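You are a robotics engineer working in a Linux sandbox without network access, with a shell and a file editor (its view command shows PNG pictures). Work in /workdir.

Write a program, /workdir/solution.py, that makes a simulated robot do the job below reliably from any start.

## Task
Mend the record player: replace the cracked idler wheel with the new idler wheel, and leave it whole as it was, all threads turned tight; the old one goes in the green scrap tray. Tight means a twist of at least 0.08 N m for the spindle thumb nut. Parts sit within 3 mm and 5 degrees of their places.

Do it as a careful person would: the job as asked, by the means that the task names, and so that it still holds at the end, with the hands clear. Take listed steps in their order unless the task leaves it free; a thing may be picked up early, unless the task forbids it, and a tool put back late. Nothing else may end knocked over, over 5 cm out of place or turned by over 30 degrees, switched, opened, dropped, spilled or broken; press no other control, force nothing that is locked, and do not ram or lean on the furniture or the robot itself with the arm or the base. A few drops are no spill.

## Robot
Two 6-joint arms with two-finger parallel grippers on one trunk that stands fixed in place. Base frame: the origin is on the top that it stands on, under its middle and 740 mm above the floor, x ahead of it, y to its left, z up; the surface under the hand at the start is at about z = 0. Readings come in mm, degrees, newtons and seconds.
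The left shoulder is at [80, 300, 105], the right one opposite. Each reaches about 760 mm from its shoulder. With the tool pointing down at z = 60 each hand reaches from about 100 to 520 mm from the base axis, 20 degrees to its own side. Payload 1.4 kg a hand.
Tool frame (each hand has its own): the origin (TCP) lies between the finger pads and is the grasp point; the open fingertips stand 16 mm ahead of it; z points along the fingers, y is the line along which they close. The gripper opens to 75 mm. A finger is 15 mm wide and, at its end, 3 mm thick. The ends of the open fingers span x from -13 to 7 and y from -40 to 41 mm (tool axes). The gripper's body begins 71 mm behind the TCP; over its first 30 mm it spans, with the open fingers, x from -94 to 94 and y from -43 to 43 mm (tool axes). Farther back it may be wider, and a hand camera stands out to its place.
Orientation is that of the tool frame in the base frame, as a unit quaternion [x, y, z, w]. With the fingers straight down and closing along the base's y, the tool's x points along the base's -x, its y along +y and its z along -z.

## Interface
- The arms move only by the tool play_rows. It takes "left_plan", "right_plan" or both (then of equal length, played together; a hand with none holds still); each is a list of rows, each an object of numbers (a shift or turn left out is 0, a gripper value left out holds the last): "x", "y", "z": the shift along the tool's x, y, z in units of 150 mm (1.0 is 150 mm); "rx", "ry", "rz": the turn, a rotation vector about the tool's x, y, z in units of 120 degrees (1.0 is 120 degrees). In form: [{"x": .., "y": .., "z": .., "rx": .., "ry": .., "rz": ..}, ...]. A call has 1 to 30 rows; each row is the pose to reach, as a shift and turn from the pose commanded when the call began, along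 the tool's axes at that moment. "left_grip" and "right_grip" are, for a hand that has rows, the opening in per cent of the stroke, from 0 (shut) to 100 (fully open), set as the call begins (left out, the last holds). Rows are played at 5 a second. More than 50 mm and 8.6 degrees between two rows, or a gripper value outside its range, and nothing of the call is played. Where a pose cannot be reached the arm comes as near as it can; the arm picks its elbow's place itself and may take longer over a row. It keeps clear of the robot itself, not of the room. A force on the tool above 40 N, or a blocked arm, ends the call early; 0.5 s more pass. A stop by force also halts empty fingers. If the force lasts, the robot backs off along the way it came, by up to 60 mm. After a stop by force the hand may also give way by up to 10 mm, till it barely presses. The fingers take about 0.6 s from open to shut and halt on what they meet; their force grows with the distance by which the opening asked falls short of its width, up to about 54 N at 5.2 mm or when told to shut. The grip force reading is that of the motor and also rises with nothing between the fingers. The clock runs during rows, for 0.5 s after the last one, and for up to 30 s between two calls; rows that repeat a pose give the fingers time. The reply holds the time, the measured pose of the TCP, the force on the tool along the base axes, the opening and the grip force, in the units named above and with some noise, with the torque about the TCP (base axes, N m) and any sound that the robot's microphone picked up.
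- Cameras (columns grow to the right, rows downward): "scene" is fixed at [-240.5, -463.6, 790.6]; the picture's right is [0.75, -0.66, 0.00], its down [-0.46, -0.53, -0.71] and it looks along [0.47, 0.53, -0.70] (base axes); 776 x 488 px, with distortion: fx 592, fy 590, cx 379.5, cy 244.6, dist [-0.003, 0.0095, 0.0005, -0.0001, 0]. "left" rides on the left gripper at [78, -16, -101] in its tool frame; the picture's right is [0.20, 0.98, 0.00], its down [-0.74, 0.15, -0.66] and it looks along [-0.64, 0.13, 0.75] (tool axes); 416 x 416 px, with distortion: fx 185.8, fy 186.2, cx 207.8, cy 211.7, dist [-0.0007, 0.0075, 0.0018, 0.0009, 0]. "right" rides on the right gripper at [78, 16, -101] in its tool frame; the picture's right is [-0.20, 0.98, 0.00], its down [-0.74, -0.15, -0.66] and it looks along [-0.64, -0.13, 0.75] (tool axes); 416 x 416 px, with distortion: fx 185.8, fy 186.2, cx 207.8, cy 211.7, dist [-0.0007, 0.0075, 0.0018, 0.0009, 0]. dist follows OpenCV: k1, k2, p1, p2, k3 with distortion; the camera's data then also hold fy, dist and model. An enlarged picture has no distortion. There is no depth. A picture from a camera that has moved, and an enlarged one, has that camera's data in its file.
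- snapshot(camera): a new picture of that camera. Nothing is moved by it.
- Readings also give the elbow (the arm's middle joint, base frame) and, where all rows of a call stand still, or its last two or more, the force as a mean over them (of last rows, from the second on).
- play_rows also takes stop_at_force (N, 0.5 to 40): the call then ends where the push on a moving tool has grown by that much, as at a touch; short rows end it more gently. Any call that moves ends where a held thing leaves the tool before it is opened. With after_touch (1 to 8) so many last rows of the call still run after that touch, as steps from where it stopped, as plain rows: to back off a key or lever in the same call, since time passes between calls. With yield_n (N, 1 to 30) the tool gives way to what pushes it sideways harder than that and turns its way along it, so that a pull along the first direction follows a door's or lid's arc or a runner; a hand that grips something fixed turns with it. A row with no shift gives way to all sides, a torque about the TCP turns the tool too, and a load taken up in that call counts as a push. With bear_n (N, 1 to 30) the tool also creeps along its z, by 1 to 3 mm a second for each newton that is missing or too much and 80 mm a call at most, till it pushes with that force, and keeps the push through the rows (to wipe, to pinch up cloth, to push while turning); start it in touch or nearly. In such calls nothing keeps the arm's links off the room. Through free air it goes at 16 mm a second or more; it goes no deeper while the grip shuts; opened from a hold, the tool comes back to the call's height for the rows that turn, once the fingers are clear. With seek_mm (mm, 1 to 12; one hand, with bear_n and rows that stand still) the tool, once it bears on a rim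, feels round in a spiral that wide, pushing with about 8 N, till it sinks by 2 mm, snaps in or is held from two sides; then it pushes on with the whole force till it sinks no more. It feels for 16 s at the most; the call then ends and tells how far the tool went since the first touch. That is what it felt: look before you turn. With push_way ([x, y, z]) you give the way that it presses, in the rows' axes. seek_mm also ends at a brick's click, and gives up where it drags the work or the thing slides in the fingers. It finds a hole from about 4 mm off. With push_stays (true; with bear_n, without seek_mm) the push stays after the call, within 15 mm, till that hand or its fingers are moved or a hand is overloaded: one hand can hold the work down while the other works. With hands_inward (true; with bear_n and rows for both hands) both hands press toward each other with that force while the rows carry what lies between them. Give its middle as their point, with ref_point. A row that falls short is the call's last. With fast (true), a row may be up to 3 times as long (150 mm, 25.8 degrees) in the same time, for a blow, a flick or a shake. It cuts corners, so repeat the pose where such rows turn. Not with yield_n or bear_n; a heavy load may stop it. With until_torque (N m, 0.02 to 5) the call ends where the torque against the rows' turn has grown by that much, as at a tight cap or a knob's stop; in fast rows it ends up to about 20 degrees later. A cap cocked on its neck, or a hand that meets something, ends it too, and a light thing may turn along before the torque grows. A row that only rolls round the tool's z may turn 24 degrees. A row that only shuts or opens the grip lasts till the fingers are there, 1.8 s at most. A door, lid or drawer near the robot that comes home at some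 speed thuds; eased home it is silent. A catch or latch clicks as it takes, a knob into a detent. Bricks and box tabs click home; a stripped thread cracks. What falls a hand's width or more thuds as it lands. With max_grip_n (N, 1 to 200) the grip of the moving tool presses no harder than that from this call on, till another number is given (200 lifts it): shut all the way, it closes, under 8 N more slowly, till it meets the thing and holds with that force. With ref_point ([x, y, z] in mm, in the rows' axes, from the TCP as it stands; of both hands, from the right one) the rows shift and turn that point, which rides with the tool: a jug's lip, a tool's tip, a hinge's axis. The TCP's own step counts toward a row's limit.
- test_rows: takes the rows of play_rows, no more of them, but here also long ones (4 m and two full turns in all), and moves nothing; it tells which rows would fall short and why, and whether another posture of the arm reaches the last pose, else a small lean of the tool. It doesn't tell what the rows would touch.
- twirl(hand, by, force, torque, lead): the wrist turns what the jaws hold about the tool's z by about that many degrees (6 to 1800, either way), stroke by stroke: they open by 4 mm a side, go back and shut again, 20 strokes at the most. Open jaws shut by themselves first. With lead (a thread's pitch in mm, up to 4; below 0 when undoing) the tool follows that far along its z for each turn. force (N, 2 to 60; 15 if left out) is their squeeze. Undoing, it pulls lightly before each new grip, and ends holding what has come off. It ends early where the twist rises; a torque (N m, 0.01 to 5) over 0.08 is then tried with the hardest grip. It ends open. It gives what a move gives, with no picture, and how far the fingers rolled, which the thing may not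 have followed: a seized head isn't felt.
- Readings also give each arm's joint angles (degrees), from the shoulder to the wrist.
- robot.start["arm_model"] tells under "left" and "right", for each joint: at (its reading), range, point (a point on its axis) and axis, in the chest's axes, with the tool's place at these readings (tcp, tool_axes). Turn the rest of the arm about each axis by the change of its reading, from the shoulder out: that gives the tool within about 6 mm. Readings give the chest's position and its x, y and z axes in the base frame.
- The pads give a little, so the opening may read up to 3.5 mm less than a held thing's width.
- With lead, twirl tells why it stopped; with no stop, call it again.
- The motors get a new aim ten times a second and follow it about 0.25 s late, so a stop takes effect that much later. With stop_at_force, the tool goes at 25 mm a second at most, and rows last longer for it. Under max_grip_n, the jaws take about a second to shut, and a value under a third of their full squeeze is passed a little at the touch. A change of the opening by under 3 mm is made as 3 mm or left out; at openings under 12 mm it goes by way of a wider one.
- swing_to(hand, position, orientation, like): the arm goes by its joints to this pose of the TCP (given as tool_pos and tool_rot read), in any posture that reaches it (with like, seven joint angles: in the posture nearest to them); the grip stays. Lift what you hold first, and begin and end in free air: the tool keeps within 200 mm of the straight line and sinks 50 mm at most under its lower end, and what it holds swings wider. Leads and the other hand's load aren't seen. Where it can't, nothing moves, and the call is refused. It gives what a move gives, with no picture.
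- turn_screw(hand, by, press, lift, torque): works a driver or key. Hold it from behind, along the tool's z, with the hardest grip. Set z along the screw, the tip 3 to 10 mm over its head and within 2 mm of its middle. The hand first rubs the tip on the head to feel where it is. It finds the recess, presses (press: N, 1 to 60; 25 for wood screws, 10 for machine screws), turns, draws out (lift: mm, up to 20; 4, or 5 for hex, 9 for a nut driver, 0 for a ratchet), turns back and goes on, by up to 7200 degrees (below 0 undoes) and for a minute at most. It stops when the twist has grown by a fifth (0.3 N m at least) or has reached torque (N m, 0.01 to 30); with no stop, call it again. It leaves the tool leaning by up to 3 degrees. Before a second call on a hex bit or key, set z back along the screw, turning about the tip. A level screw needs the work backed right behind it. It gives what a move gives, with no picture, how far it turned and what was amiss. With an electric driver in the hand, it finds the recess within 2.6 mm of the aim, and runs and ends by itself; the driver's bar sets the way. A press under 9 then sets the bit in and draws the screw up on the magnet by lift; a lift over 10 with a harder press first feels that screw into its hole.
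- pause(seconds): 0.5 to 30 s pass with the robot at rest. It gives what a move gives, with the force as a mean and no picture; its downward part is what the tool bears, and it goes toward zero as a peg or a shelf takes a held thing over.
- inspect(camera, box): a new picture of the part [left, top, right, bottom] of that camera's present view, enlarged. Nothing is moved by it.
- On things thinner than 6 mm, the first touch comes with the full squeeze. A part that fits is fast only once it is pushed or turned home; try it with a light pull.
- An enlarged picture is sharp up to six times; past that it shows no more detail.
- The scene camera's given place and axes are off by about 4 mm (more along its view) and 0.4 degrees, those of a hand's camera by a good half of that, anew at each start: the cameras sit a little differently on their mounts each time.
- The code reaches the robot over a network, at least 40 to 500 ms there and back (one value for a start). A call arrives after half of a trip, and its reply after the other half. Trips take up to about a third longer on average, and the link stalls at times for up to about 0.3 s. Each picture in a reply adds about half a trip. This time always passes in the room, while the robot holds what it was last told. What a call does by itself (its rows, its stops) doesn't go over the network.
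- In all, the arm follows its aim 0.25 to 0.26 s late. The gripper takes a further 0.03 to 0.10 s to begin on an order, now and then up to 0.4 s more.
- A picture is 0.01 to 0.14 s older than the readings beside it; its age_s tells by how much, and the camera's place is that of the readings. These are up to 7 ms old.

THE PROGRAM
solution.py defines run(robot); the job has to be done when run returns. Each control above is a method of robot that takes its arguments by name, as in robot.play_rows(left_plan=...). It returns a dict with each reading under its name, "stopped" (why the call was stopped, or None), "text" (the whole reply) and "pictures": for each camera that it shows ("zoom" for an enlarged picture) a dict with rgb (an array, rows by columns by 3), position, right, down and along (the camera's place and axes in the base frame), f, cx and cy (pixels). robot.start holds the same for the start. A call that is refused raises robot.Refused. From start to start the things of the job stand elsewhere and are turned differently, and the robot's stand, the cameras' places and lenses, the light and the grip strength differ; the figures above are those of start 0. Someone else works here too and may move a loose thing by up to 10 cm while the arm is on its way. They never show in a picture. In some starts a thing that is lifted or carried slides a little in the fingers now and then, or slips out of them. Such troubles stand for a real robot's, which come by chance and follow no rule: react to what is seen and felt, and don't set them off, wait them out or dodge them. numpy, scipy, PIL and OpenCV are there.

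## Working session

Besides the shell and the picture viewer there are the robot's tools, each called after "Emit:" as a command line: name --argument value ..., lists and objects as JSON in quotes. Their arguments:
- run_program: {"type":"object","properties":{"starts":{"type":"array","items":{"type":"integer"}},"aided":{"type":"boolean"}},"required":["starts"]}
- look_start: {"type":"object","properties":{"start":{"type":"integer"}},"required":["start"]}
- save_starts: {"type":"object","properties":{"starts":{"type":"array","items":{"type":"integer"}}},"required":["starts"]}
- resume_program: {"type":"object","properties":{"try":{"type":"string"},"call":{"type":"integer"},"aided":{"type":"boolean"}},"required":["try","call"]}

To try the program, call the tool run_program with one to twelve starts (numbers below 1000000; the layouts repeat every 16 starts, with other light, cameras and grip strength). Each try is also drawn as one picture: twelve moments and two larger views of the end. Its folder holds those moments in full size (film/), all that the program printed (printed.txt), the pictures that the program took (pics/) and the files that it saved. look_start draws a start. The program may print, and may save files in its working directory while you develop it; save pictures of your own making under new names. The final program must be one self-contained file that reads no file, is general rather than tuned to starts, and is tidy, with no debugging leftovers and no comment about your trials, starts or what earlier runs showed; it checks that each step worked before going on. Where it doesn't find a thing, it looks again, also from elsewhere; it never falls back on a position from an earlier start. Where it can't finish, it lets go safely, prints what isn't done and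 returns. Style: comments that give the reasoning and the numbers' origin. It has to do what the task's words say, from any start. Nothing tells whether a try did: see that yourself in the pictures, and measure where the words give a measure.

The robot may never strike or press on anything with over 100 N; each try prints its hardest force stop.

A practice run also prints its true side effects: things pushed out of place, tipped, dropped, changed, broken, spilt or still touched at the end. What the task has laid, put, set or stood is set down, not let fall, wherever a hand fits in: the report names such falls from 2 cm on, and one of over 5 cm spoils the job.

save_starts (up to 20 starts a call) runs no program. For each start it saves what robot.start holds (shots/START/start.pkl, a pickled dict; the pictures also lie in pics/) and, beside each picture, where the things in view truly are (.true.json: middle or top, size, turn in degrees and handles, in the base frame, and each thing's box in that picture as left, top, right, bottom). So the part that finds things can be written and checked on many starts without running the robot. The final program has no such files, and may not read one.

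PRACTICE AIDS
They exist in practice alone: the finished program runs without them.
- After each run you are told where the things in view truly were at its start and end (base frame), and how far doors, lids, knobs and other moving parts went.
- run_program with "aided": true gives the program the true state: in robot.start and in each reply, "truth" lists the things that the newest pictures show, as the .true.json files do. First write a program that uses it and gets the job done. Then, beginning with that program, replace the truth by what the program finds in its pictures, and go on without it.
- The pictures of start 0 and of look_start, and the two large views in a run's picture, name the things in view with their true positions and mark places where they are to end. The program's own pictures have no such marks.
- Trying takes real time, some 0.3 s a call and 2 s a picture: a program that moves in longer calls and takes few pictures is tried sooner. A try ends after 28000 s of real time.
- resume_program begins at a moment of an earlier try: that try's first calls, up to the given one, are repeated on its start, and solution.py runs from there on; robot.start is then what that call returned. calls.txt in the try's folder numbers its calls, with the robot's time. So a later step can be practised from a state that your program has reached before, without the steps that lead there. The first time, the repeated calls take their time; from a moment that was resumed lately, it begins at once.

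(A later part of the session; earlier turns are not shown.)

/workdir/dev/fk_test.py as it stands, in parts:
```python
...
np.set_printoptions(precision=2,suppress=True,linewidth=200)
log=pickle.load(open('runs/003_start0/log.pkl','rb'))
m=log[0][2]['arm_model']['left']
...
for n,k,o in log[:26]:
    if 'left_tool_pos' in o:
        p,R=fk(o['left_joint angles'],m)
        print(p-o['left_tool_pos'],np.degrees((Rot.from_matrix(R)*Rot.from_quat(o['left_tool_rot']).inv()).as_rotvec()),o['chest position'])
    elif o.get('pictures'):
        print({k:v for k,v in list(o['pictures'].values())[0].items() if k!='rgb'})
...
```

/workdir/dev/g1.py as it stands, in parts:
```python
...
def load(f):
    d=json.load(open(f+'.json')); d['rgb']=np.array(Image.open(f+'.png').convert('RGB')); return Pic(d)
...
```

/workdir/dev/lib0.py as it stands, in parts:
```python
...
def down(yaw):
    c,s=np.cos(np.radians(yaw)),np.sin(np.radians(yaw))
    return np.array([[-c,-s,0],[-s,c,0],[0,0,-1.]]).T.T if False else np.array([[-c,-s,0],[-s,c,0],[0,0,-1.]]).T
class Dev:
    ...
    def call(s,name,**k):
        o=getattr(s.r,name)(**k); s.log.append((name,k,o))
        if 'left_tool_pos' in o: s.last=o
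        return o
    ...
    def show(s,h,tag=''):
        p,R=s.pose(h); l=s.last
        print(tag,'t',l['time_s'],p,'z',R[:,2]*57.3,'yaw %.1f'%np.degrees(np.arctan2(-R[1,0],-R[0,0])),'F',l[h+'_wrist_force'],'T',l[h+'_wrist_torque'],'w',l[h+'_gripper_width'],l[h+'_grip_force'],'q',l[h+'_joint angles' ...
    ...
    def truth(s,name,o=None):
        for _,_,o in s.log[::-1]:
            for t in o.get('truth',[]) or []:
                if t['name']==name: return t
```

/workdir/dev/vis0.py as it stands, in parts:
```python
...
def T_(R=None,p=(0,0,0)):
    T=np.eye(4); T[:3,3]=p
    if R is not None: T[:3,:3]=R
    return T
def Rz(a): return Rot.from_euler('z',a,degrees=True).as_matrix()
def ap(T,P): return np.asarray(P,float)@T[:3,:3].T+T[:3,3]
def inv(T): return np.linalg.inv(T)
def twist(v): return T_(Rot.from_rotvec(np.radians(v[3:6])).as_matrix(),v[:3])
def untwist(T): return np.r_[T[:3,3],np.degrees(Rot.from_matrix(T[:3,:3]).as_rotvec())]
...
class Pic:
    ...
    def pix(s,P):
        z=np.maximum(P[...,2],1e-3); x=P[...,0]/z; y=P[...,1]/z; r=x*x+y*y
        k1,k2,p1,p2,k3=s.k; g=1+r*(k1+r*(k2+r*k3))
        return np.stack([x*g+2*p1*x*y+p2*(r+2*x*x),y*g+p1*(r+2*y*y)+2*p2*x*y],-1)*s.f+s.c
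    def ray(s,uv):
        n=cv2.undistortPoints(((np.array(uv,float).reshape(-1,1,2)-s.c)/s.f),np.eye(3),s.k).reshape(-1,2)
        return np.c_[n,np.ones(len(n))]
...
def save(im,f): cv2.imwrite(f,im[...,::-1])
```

View /tmp/a.png

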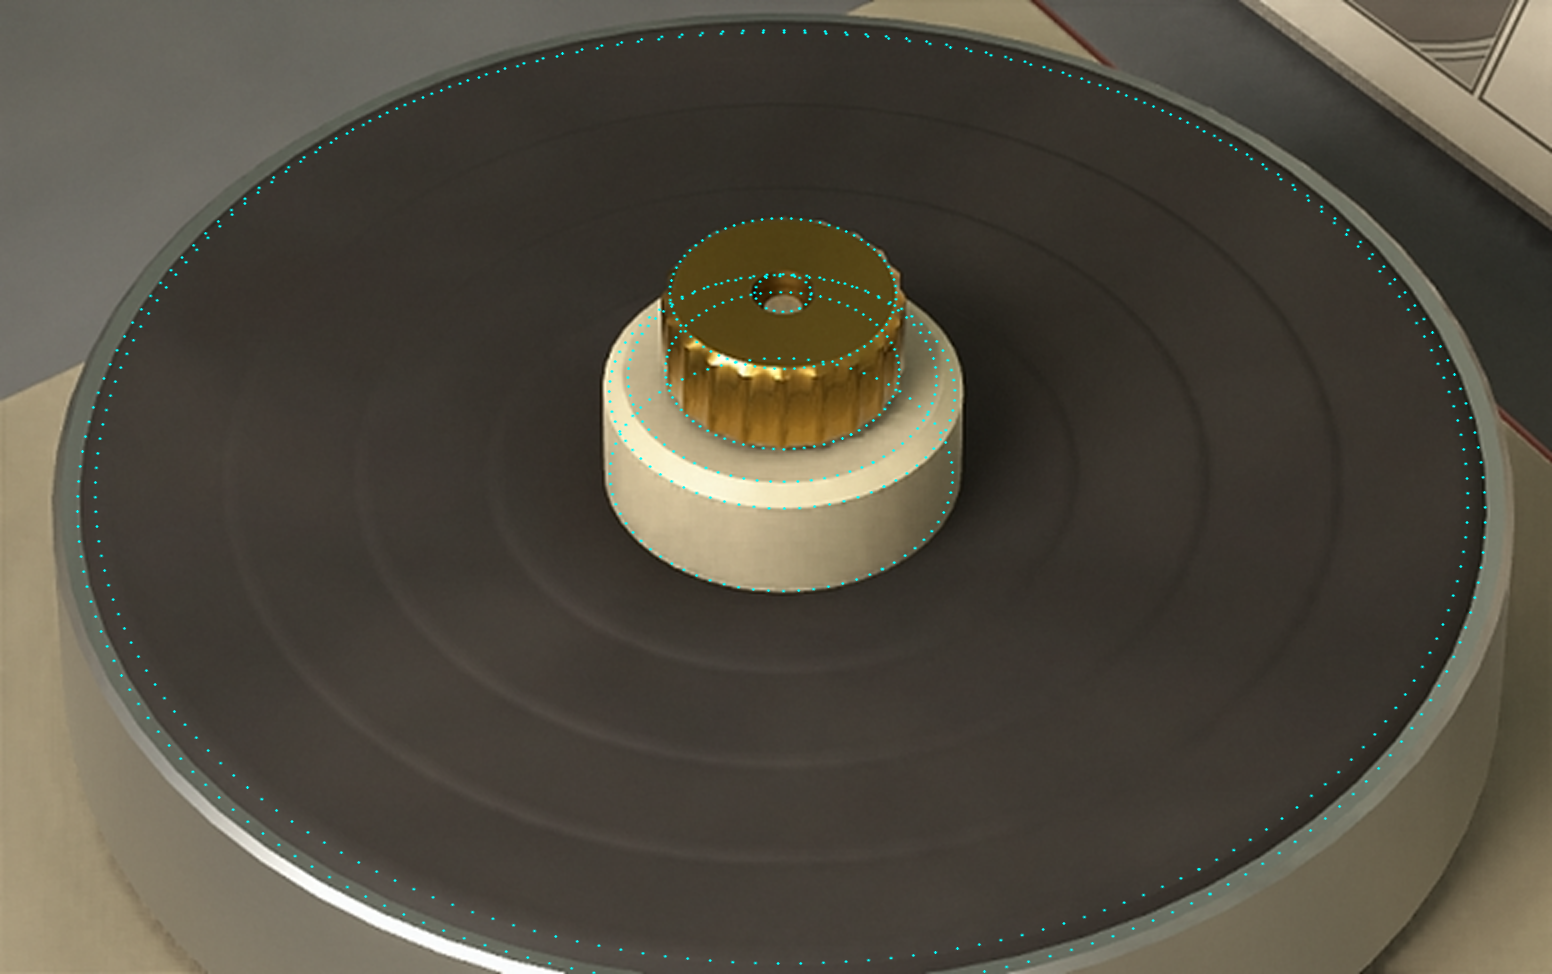

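View /tmp/b.png

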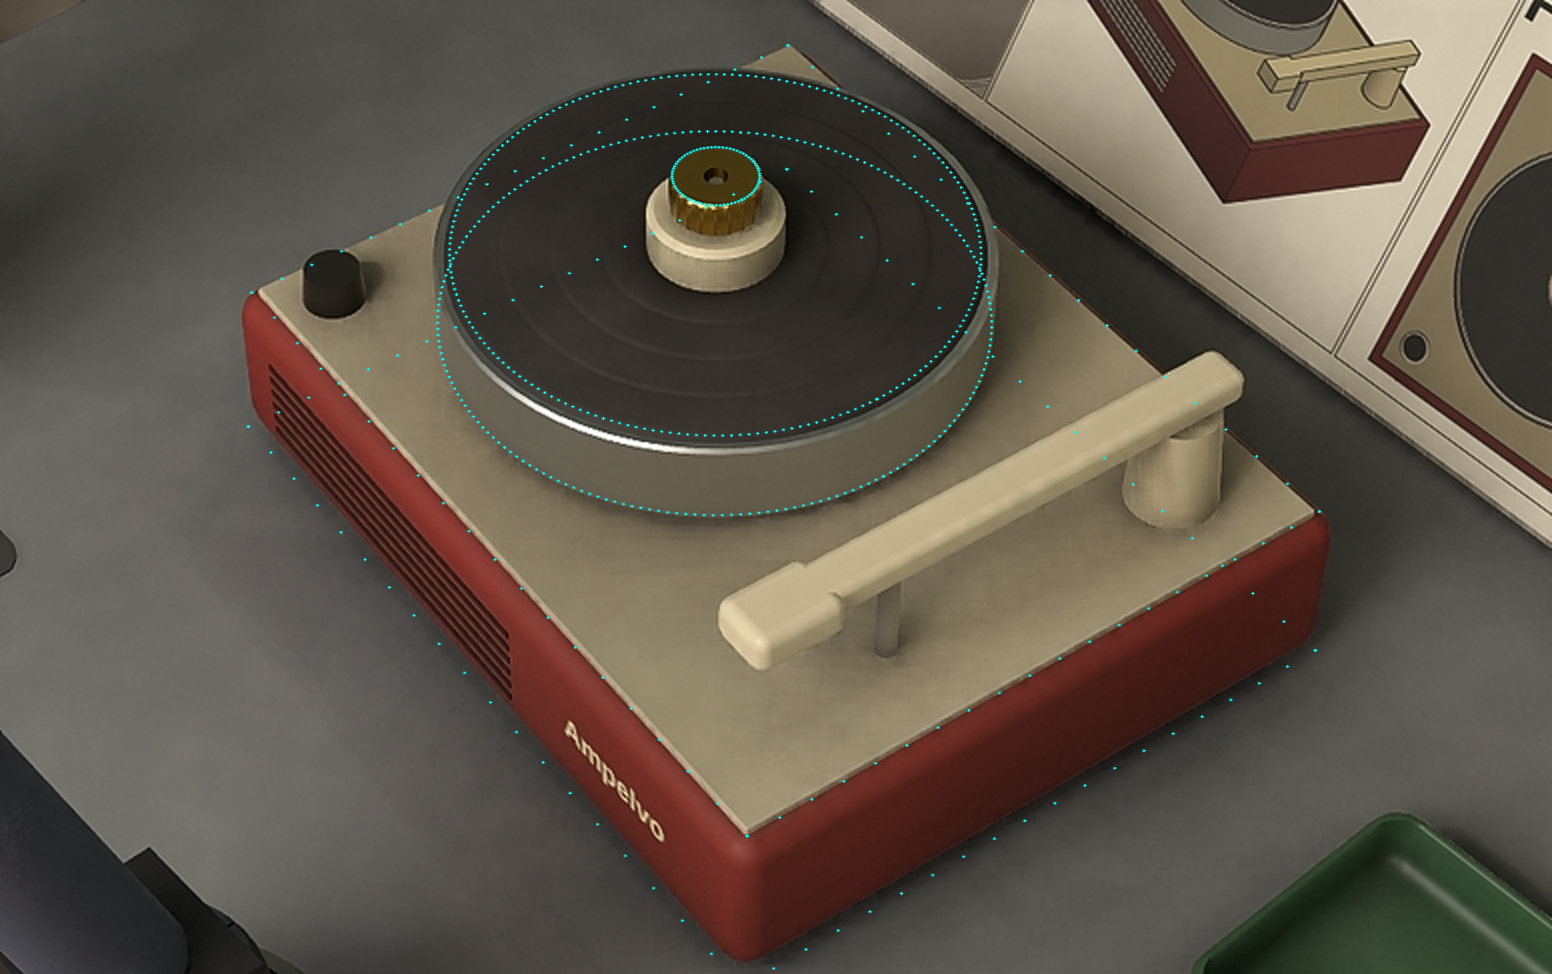

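```bash
cd /workdir; cat >> dev/vis0.py <<'E'
LUM=np.array([.25,.6,.15]); BRASS=np.array([.6,.4,-1.]); REDC=np.array([1.,-1,0])
class Edges:
    """points P, tangents D, outward directions O, channel W, kind index"""
    def __init__(s,parts):
        s.P,s.D,s.O,s.W,s.S,s.K=[np.concatenate(x) for x in zip(*parts)]
def e_circ(c,r,z,W,sign,n,kind,a0=0,a1=360):
    a=np.radians(np.linspace(a0,a1,n,endpoint=False)); o=np.c_[np.cos(a),np.sin(a),0*a]
    return (o*r+[c[0],c[1],z],np.c_[-o[:,1],o[:,0],0*a],o,np.tile(W,(n,1)),np.full(n,sign),np.full(n,kind))
def e_line(a,b,o,W,sign,n,kind):
    a=np.array(a,float);b=np.array(b,float)
    return (np.linspace(a,b,n),np.tile((b-a)/np.linalg.norm(b-a),(n,1)),np.tile(np.array(o,float),(n,1)),np.tile(W,(n,1)),np.full(n,sign),np.full(n,kind))
def sub(e,m): return tuple(x[m] for x in e)
def hidden(P,eye,c,r,z0,z1):
    """ray from P to eye passes through the upright cylinder"""
    d=eye-P; dz=np.where(np.abs(d[:,2])<1e-6,1e-6,d[:,2])
    t0=np.clip((z0-P[:,2])/dz,0,1); t1=np.clip((z1-P[:,2])/dz,0,1)
    w=np.array(c)-P[:,:2]; t=np.clip((w*d[:,:2]).sum(1)/np.maximum((d[:,:2]**2).sum(1),1e-9),np.minimum(t0,t1),np.maximum(t0,t1))
    return (np.abs(t1-t0)>1e-6)&(np.linalg.norm(w-t[:,None]*d[:,:2],axis=1)<r)
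def search(pic,Tco,E,L,mask=None):
    Pc=ap(Tco,E.P); uv=pic.pix(Pc); t=pic.pix(ap(Tco,E.P+E.D*.1))-uv; t/=np.linalg.norm(t,axis=1)[:,None]+1e-12
    n=np.c_[-t[:,1],t[:,0]]; n*=np.sign(((pic.pix(ap(Tco,E.P+E.O*.1))-uv)*n).sum(1))[:,None]
    h,w=pic.img.shape[:2]
    ok=(Pc[:,2]>20)&(uv[:,0]>3)&(uv[:,0]<w-4)&(uv[:,1]>3)&(uv[:,1]<h-4)
    if mask is not None: ok&=mask(Pc)
    s=np.arange(-L-1,L+1.01,.5)
    g=0
    for o in (-1.5,0,1.5):
        q=np.clip(uv[:,None]+s[None,:,None]*n[:,None]+o*t[:,None],-50,2000).astype(np.float32)
        g=g+(cv2.remap(pic.img,q[...,0],q[...,1],cv2.INTER_LINEAR,borderMode=cv2.BORDER_REPLICATE)*E.W[:,None]).sum(2)/3
    d=g[:,:-2]-g[:,2:]; s=s[1:-1]
    d=np.where(E.S[:,None]==0,np.abs(d),d*E.S[:,None])
    peak=np.zeros(d.shape,bool); peak[:,1:-1]=(d[:,1:-1]>=d[:,:-2])&(d[:,1:-1]>d[:,2:])
    i=np.clip((d*peak*np.exp(-.5*(s/(L*.8))**2)).argmax(1),1,len(s)-2); k=np.arange(len(i))
    a,b,c=d[k,i-1],d[k,i],d[k,i+1]
    off=s[i]+.25*np.clip((a-c)/np.minimum(a-2*b+c,-1e-6),-1,1)
    seen=ok.copy(); ok&=peak[k,i]&(b>2.0)
    return uv+off[:,None]*n,n,np.where(ok,np.minimum(b/10,1),0),seen
def fit(pics,Tco,model,Ls=(10,6,4,3,2.5),prior=None,mask=None):
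    """pics share one camera pose"""
    T0=Tco.copy()
    for L in Ls:
        E=model(inv(Tco)[:3,3]); obs=[search(p,Tco,E,L,mask) for p in pics]
        def res(T): return np.concatenate([((p.pix(ap(T,E.P))-o[0])*o[1]).sum(1) for p,o in zip(pics,obs)])
        w0=np.concatenate([o[2] for o in obs])
        for it in range(4):
            r=res(Tco); J=np.stack([(res(Tco@twist(np.eye(6)[k]*.01))-r)/.01 for k in range(6)],1)
            w=w0/(1+(r/(max(L/6,.4) if it else L/3))**2)**(2 if it>1 else 1)
            Hs=np.eye(6)*1e-3 if prior is None else np.diag(1/np.array(prior,float)**2)
            H=J.T@(J*w[:,None])
            Tco=Tco@twist(-np.linalg.solve(H+Hs,J.T@(w*r)+Hs@untwist(inv(T0)@Tco)))
    r=res(Tco)
    return Tco,dict(E=E,obs=obs,r=r,w=w0,H=H,K=np.tile(E.K,len(pics)),seen=np.concatenate([o[3] for o in obs]))
def report(I):
    return ' '.join('%d:%d/%d %+.2f~%.2f'%(k,((I['K']==k)&(I['w']>0)&(abs(I['r'])<1)).sum(),((I['K']==k)&I['seen']).sum(),np.median(I['r'][m]),np.median(abs(I['r'][m]-np.median(I['r'][m])))) for k in np.unique(I['K']) for m in [(I['K']==k)&(I['w']>0)] if m.any())
def drawfit(pic,Tco,I,j=0,k=2):
    im=cv2.resize(pic.rgb,None,fx=k,fy=k,interpolation=cv2.INTER_CUBIC); o=I['obs'][j]
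    uv=pic.pix(ap(Tco,I['E'].P))
    for u,v,n,w,s in zip(uv,*o):
        if s: cv2.circle(im,tuple(np.round(((u+.5)*k-.5)*16).astype(int)),14,(0,255,0) if w>0 and abs((u-v)@n)<1 else (255,0,255),-1,cv2.LINE_AA,4)
    return im
G=dict(dz=57.,dx0=-88.,dx1=152.,dy0=-99.,dy1=91.,mr=75.3,mz=88.,hr=19.,hz0=88.,hz1=100.,nr=12.,nz=114.)
def deck_edges(eye,G=G,platter=True):
    z=G['dz'];x0,x1,y0,y1=G['dx0'],G['dx1'],G['dy0'],G['dy1']
    es=[e_line((x0+4,y0,z),(x1-4,y0,z),(0,-1,0),LUM,1,80,0),e_line((x0+4,y1,z),(x1-4,y1,z),(0,1,0),LUM,1,80,1),
        e_line((x0,y0+4,z),(x0,y1-4,z),(-1,0,0),LUM,1,64,2),e_line((x1,y0+4,z),(x1,y1-4,z),(1,0,0),LUM,1,64,3)]
    if platter: es=[sub(e,~hidden(e[0],eye,(0,0),82,60,89)) for e in es]
    return es
def whole(eye,G=G):
    es=deck_edges(eye,G); az=np.degrees(np.arctan2(eye[1],eye[0]))
    es.append(e_circ((0,0),G['mr'],G['mz'],LUM,-1,120,4))
    es.append(e_circ((0,0),G['hr'],G['hz0'],LUM,1,30,5,az-65,az+65))
    e=e_circ((0,0),G['hr'],G['hz1'],LUM,1,40,6,az+90,az+270); es.append(sub(e,~hidden(e[0],eye,(0,0),14,103,114)))
    es.append(e_circ((0,0),G['nr'],G['nz'],BRASS,1,24,7,az+110,az+250))
    return Edges(es)
def brass_blob(pic,uv,rad):
    f=pic.rgb.astype(np.float32); m=((f[...,0]-f[...,2])/(f[...,0]+10)>.55)&(f[...,1]>.6*f[...,0])&(f[...,0]>40)
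    n,lab,st,cen=cv2.connectedComponentsWithStats(m.astype(np.uint8))
    sc=[st[i,4]*(np.linalg.norm(cen[i]-uv)<rad) for i in range(1,n)]
    return cen[1+int(np.argmax(sc))]
def aim(pic,Tco,P,uv):
    a=ap(Tco,P); a=a/np.linalg.norm(a); b=pic.ray(uv)[0]; b/=np.linalg.norm(b)
    return T_(Rot.from_rotvec(np.cross(a,b)).as_matrix())@Tco
E
cat > dev/g2.py <<'E'
import sys; sys.path.insert(0,'dev')
from vis0 import *
import pickle
np.set_printoptions(precision=2,suppress=True)
log=pickle.load(open('runs/003_start0/log.pkl','rb'))
Tp=T_(Rz(-96),(266,98,0)); ims=[]
for i in (10,15,20,25):
    p=Pic(log[i][2]['pictures']['left']); Tco=inv(p.T)@Tp
    Tco=aim(p,Tco,(0,0,110),brass_blob(p,p.pix(ap(Tco,(0,0,110))),50))
    Tco,I=fit([p],Tco,whole,Ls=(14,10,6,4,3,2.5))
    Ttool=T_(Rot.from_quat(log[i-1][2]['left_tool_rot']).as_matrix(),log[i-1][2]['left_tool_pos'])
    Tt=Tp@inv(Tco)@inv(p.T)@Ttool
    print(i,untwist(inv(Ttool)@Tt),report(I)); ims.append(drawfit(p,Tco,I))
z=Pic(log[26][2]['pictures']['zoom']); T2,I=fit([z],Tco,whole,prior=[10,10,10,.001,.001,.001]); print(untwist(inv(Tco)@T2),report(I))
ims[2]=drawfit(z,T2,I)
save(np.vstack([np.hstack(ims[:2]),np.hstack(ims[2:])]),'/tmp/a.png')
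E
python3 dev/g2.py
```

```text
Traceback (most recent call last):
  File "/workdir/dev/g2.py", line 8, in <module>
    p=Pic(log[i][2]['pictures']['left']); Tco=inv(p.T)@Tp
          ~~~~~~~~~~~~~~~~~~~~~^^^^^^^^
KeyError: 'left'
```

View /tmp/a.png

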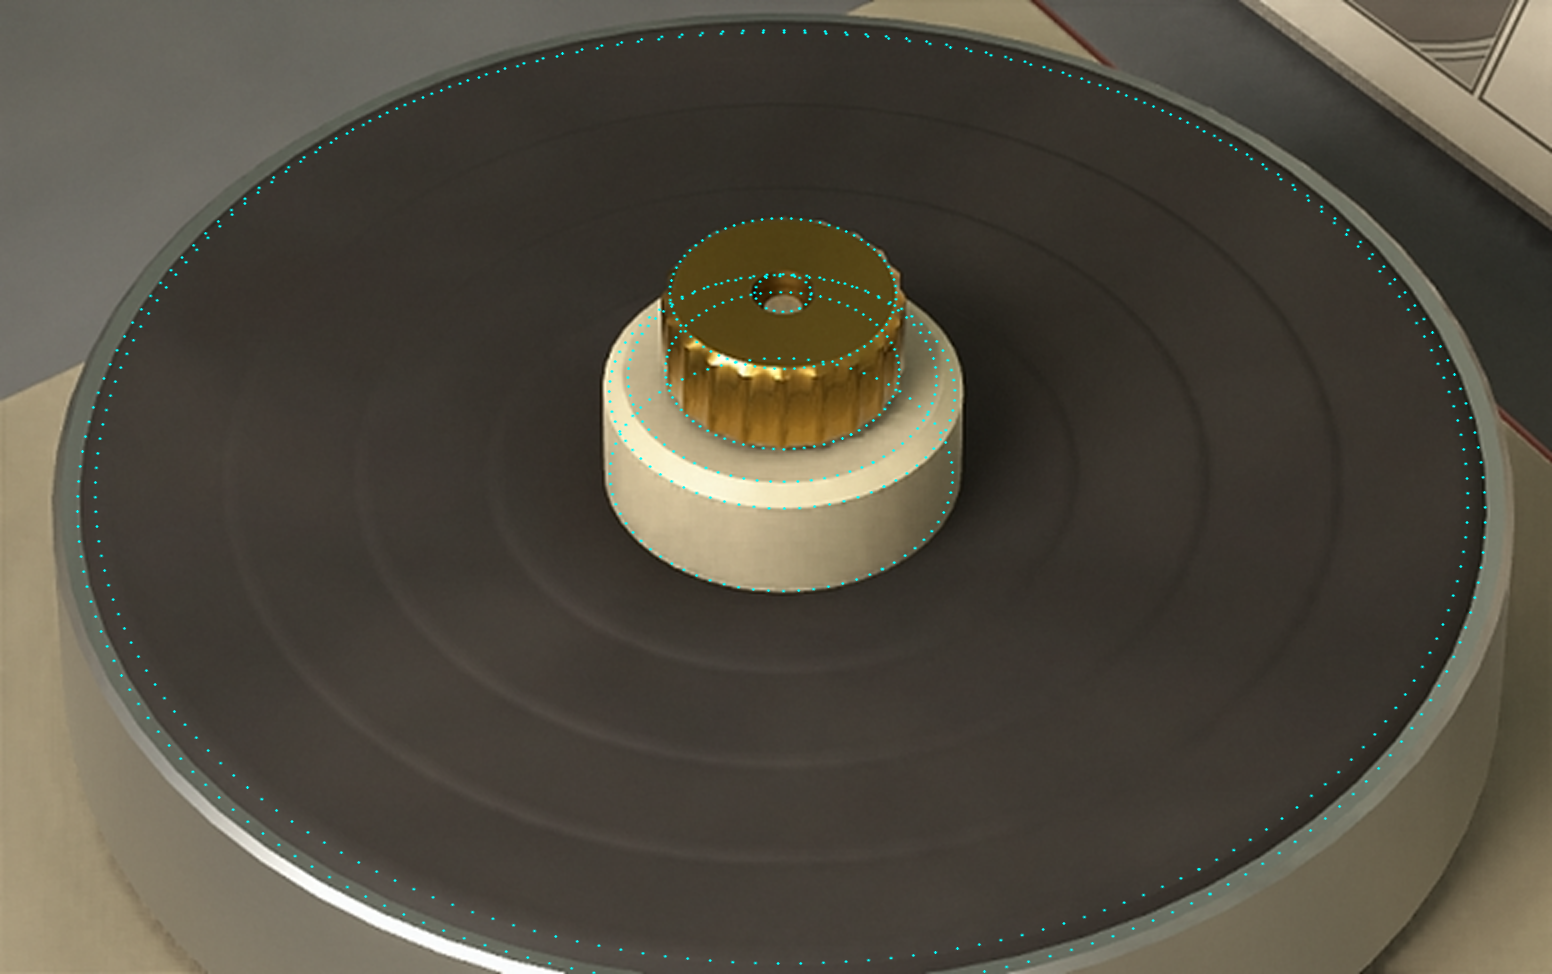

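```bash
cd /workdir; sed -i 's/(10,15,20,25)/(9,13,17,21)/; s/log\[26\]/log[22]/' dev/g2.py; python3 dev/g2.py
```

```text
9 [ 0.94 -1.34 -2.19 -2.88 -1.   -1.5 ] 0:61/61 -0.01~0.05 1:30/40 -0.29~0.14 2:39/39 -0.01~0.05 3:0/64 +2.43~0.09 4:115/120 +0.10~0.21 5:30/30 -0.02~0.08 6:11/19 -0.94~0.20 7:21/24 -0.16~0.50
13 [ 4.26 -3.77  0.59 -3.39 -3.54 -2.23] 0:23/39 +0.69~0.72 1:27/39 -0.01~0.27 2:20/27 -0.49~0.22 3:47/48 -0.18~0.30 4:85/120 +0.49~0.55 5:30/30 -0.25~0.07 6:17/17 -0.65~0.26 7:21/24 +0.71~0.27
17 [ 0.05  1.35 -3.5  -3.47  1.89 -1.78] 0:74/78 -0.04~0.06 1:41/51 -0.31~0.55 2:57/57 -0.01~0.05 3:40/64 -0.06~0.18 4:117/120 +0.12~0.19 5:26/30 +0.07~0.22 6:18/19 -0.88~0.05 7:24/24 +0.62~0.24
21 [ 1.37 -0.78 -1.99 -3.18 -0.84 -1.6 ] 0:60/60 +0.00~0.05 1:24/36 -0.25~0.07 2:33/33 -0.10~0.07 3:29/64 -0.08~0.11 4:109/120 +0.11~0.16 5:28/30 -0.05~0.09 6:13/17 -0.94~0.05 7:23/24 -0.18~0.37
[-0.04  0.21  0.05 -0.    0.   -0.  ] 4:0/5 +1.82~0.39 5:30/30 -0.05~0.20 6:0/17 -2.37~0.25 7:21/24 +0.08~0.22
```

View /tmp/a.png

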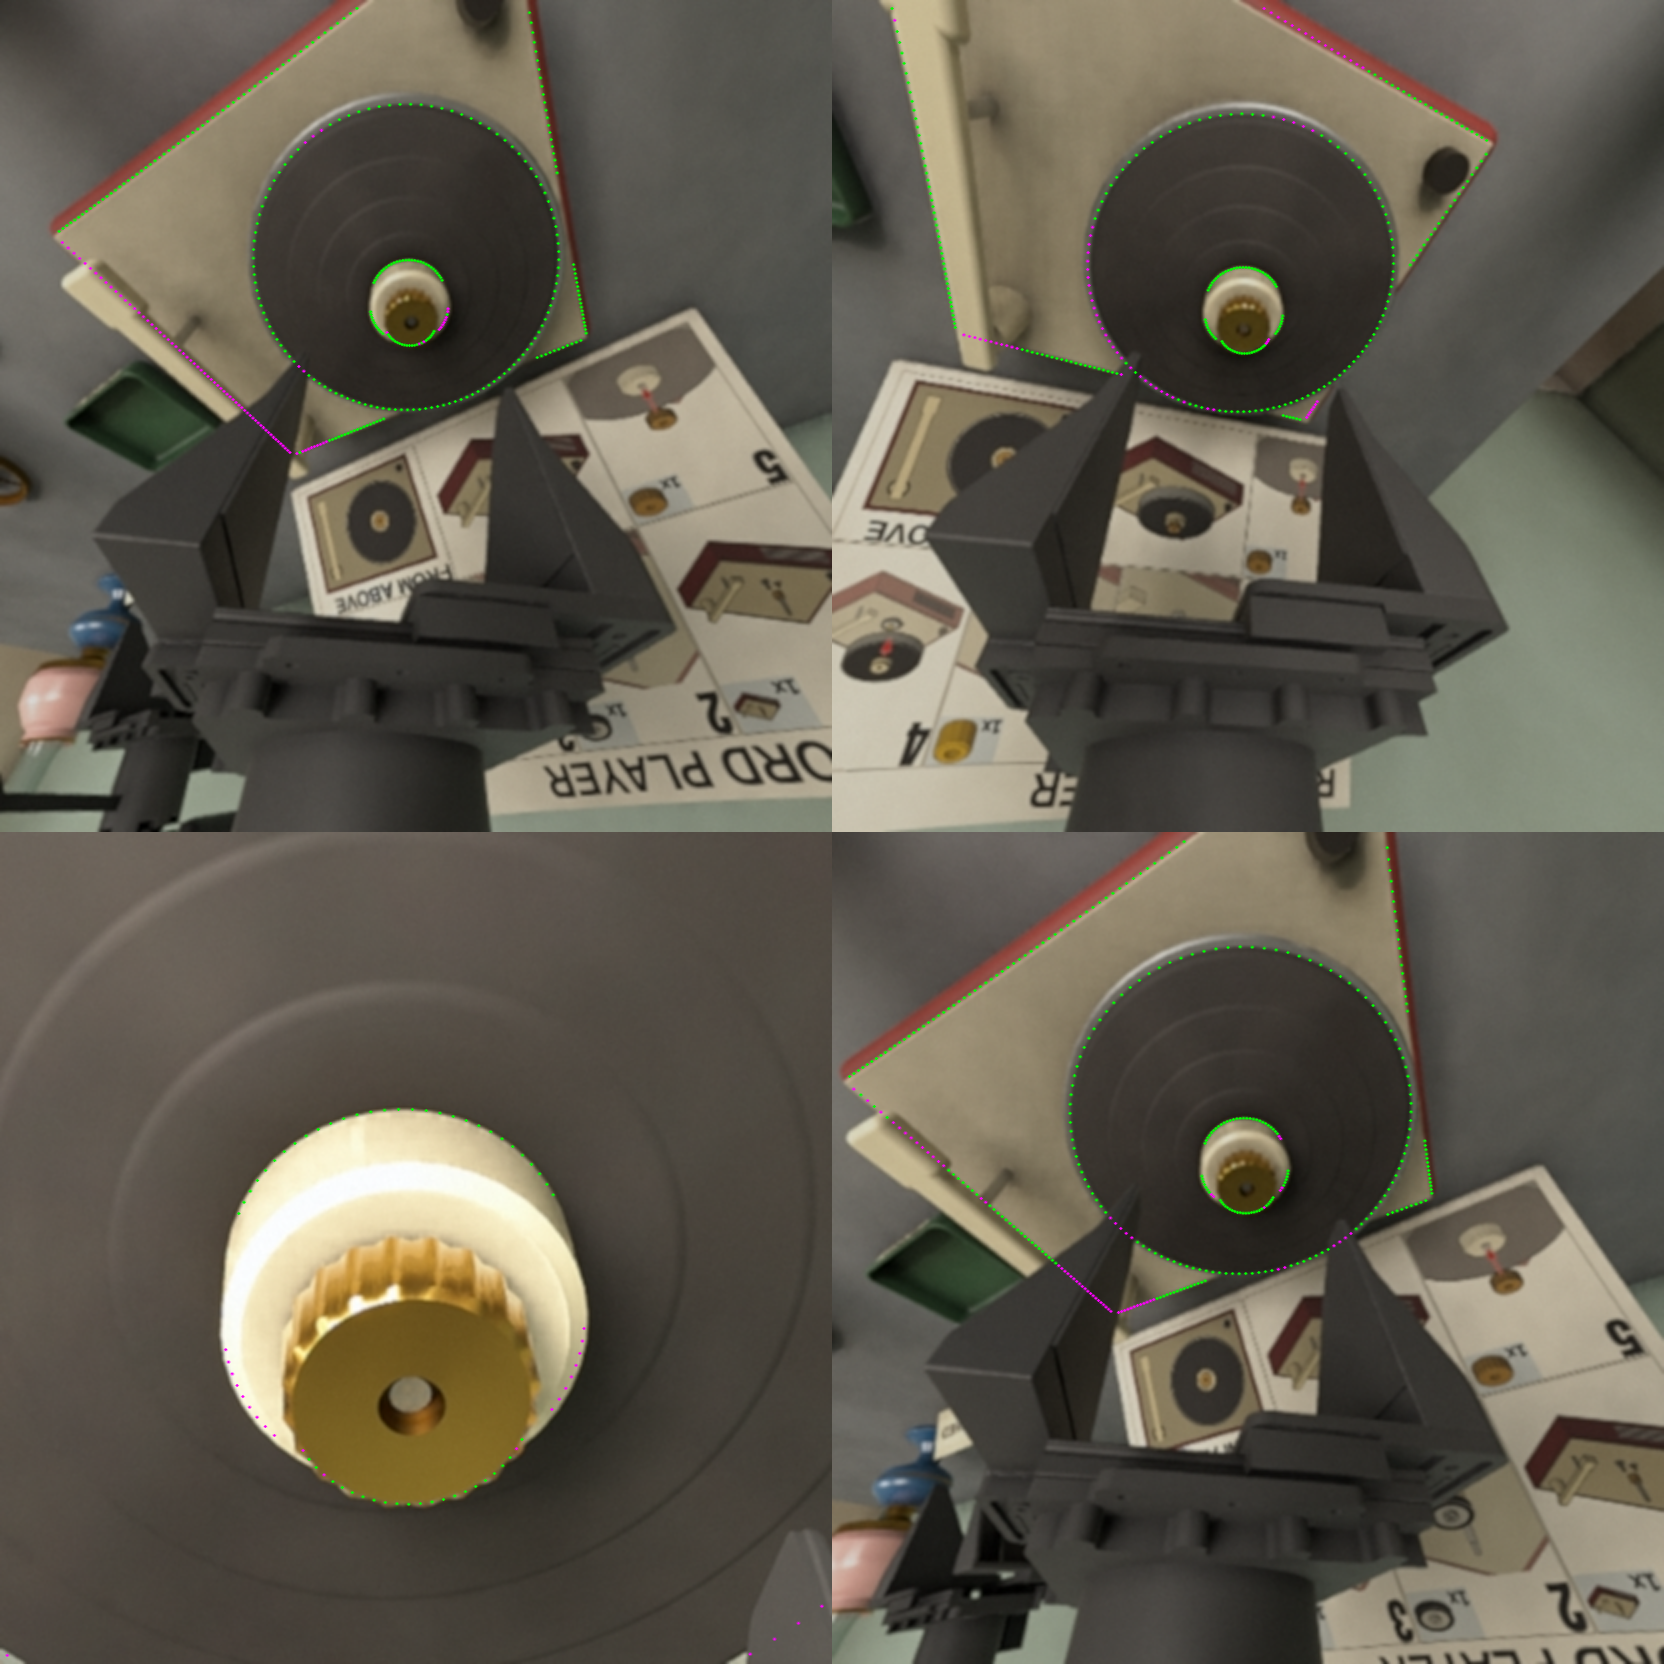

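```bash
cd /workdir; cat > dev/kin0.py <<'E'
J6=[0,1,3,4,5,6]
class Kin:
    def __init__(s,m,chest):
        s.at=np.array(m['at'])[J6]; s.ax=np.array(m['axis'])[J6]; s.ax/=np.linalg.norm(s.ax,axis=1)[:,None]
        s.pt=np.array(m['point'])[J6]+chest; s.rng=np.array(m['range'])[J6]
        s.T0=T_(Rot.from_matrix(np.array(m['tool_axes']).T).as_matrix(),np.array(m['tcp'])+chest)
    def fk(s,q,jac=False):
        T=np.eye(4); A=[];P=[]
        for a,p,r in zip(s.ax,s.pt,Rot.from_rotvec(s.ax*np.radians(q-s.at)[:,None]).as_matrix()):
            A.append(T[:3,:3]@a); P.append(ap(T,p)); T=T@T_(r,p-r@p)
        T=T@s.T0
        if not jac: return T
        A=np.array(A); return T,np.vstack([np.radians(np.cross(A,T[:3,3]-np.array(P))).T,A.T])
    def ik(s,T,q):
        q=np.array(q,float)
        for i in range(30):
            F,J=s.fk(q,True); e=np.r_[T[:3,3]-F[:3,3],np.degrees(Rot.from_matrix(T[:3,:3]@F[:3,:3].T).as_rotvec())]
            d=np.linalg.solve(J.T@J+1e-4*np.eye(6),J.T@e); q+=d*min(1,15/max(abs(d).max(),1e-9))
            if abs(d).max()<1e-4: break
        return q
    def read(s,o,h):
        q=np.array(o[h+'_joint angles'])[J6]; F,J=s.fk(q,True)
        e=np.r_[o[h+'_tool_pos']-F[:3,3],np.degrees((Rot.from_quat(o[h+'_tool_rot'])*Rot.from_matrix(F[:3,:3]).inv()).as_rotvec())]
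        w=1/np.array([.15,.15,.15,.05,.05,.05]); A=np.vstack([J*w[:,None],np.eye(6)/.035])
        return q+np.linalg.lstsq(A,np.r_[e*w,np.zeros(6)],rcond=None)[0]
def row(T):
    return dict(zip(('x','y','z','rx','ry','rz'),map(float,untwist(T)/[150,150,150,120,120,120])))
def between(A,B,step=25,turn=6,n=None):
    v=untwist(inv(A)@B); n=n or int(max(1,np.ceil(np.linalg.norm(v[:3])/step),np.ceil(np.linalg.norm(v[3:])/turn)))
    return [A@twist(v*(i+1)/n) for i in range(n)]
class Arm0:
    def __init__(s,d,h):
        s.d=d;s.h=h;s.k=Kin(d.r.start['arm_model'][h],np.array([0,0,105.])); s.cmd=None
    @property
    def q(s): return s.k.read(s.d.last,s.h)
    @property
    def T(s): return s.k.fk(s.q)
    def swing(s,T):
        o=s.d.call('swing_to',hand=s.h,position=T[:3,3].tolist(),orientation=Rot.from_matrix(T[:3,:3]).as_quat().tolist()); s.cmd=T; return o
    def play(s,Ts,grip=None,**k):
        for i in range(0,len(Ts),30):
            kk=dict(k); kk[s.h+'_plan']=[row(inv(s.cmd)@T) for T in Ts[i:i+30]]
            if grip is not None: kk[s.h+'_grip']=grip
            o=s.d.call('play_rows',**kk); s.cmd=Ts[i:i+30][-1]; o['cmd']=s.cmd
            if 'out of reach' in o['text'] or o['stopped']: print('!!',o['stopped'],[l for l in o['text'].split('\n') if 'reach' in l])
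        return o
    def to(s,T,hold=0,step=25,**k): return s.play(between(s.cmd,T,step)+[T]*hold,**k)
E
cat > dev/e2.py <<'E'
def run(robot):
    d=Dev(robot); h='left'; a=Arm0(d,h); rng=np.random.default_rng(1)
    c=np.array(d.truth('spindle thumb nut')['centre'])
    o=a.swing(T_(down(0),(280,295,160))); print(o['text'])
    yaw=np.degrees(np.arctan2(c[1]-300,c[0]-60))
    T0=T_(down(yaw),(c[0],c[1],160))
    a.to(T0,hold=1)
    q0=a.k.ik(T0,a.q)
    for i in range(36):
        qc=a.k.ik(a.cmd,a.q)
        if i%3==0: qn=q0+rng.uniform(-1,1,6)*[4,2,2,3,4,10]; sg=np.sign(qn-qc)
        else: qn=qc+sg*rng.uniform(0.1,.6,6)
        qn[3]=min(qn[3],87)
        a.to(a.k.fk(qn),hold=i%2*2,step=10)
        print(i,'dcmd',qn-qc,'e',qn-a.q)
        if i%6==5: d.call('pause',seconds=2); print('   pause e',qn-a.q)
        if i%3==2: d.call('inspect',camera=h,box=[0,0,416,416])
    for dx,dy,z,dyaw,tx,ty in [(0,0,160,45,0,0),(0,0,160,-45,0,0),(0,0,160,90,0,0),(0,0,160,-90,0,0),(-60,0,160,0,0,0),(40,0,150,0,0,0),(0,70,160,0,0,0),(0,-70,150,0,0,0),(-40,40,220,0,0,25),(0,0,160,0,15,0),(0,0,160,0,-15,0),(0,0,160,0,0,15),(0,0,140,0,0,0)]:
        a.to(T_(down(yaw+dyaw),(c[0]+dx,c[1]+dy,z))@twist([0,0,0,tx,-ty,0]),hold=1)
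        print(a.q,'e',a.k.ik(a.cmd,a.q)-a.q)
        d.call('inspect',camera=h,box=[0,0,416,416])
    d.call('snapshot',camera=h)
    a.to(T_(down(yaw),(c[0],c[1],165)),hold=1)
    for g in (100,50,30,0):
        a.play([a.cmd]*4,grip=g); d.show(h)
        d.call('inspect',camera=h,box=[138,140,278,280])
        p=Pic(robot.start['pictures']['scene']); u=p.pix(ap(inv(p.T),a.T[:3,3]))
        d.call('inspect',camera='scene',box=[u[0]-64,u[1]-45,u[0]+64,u[1]+35])
    d.save()
E
cat dev/lib0.py dev/vis0.py dev/kin0.py dev/e2.py > solution.py
```

```text
(no output)
```

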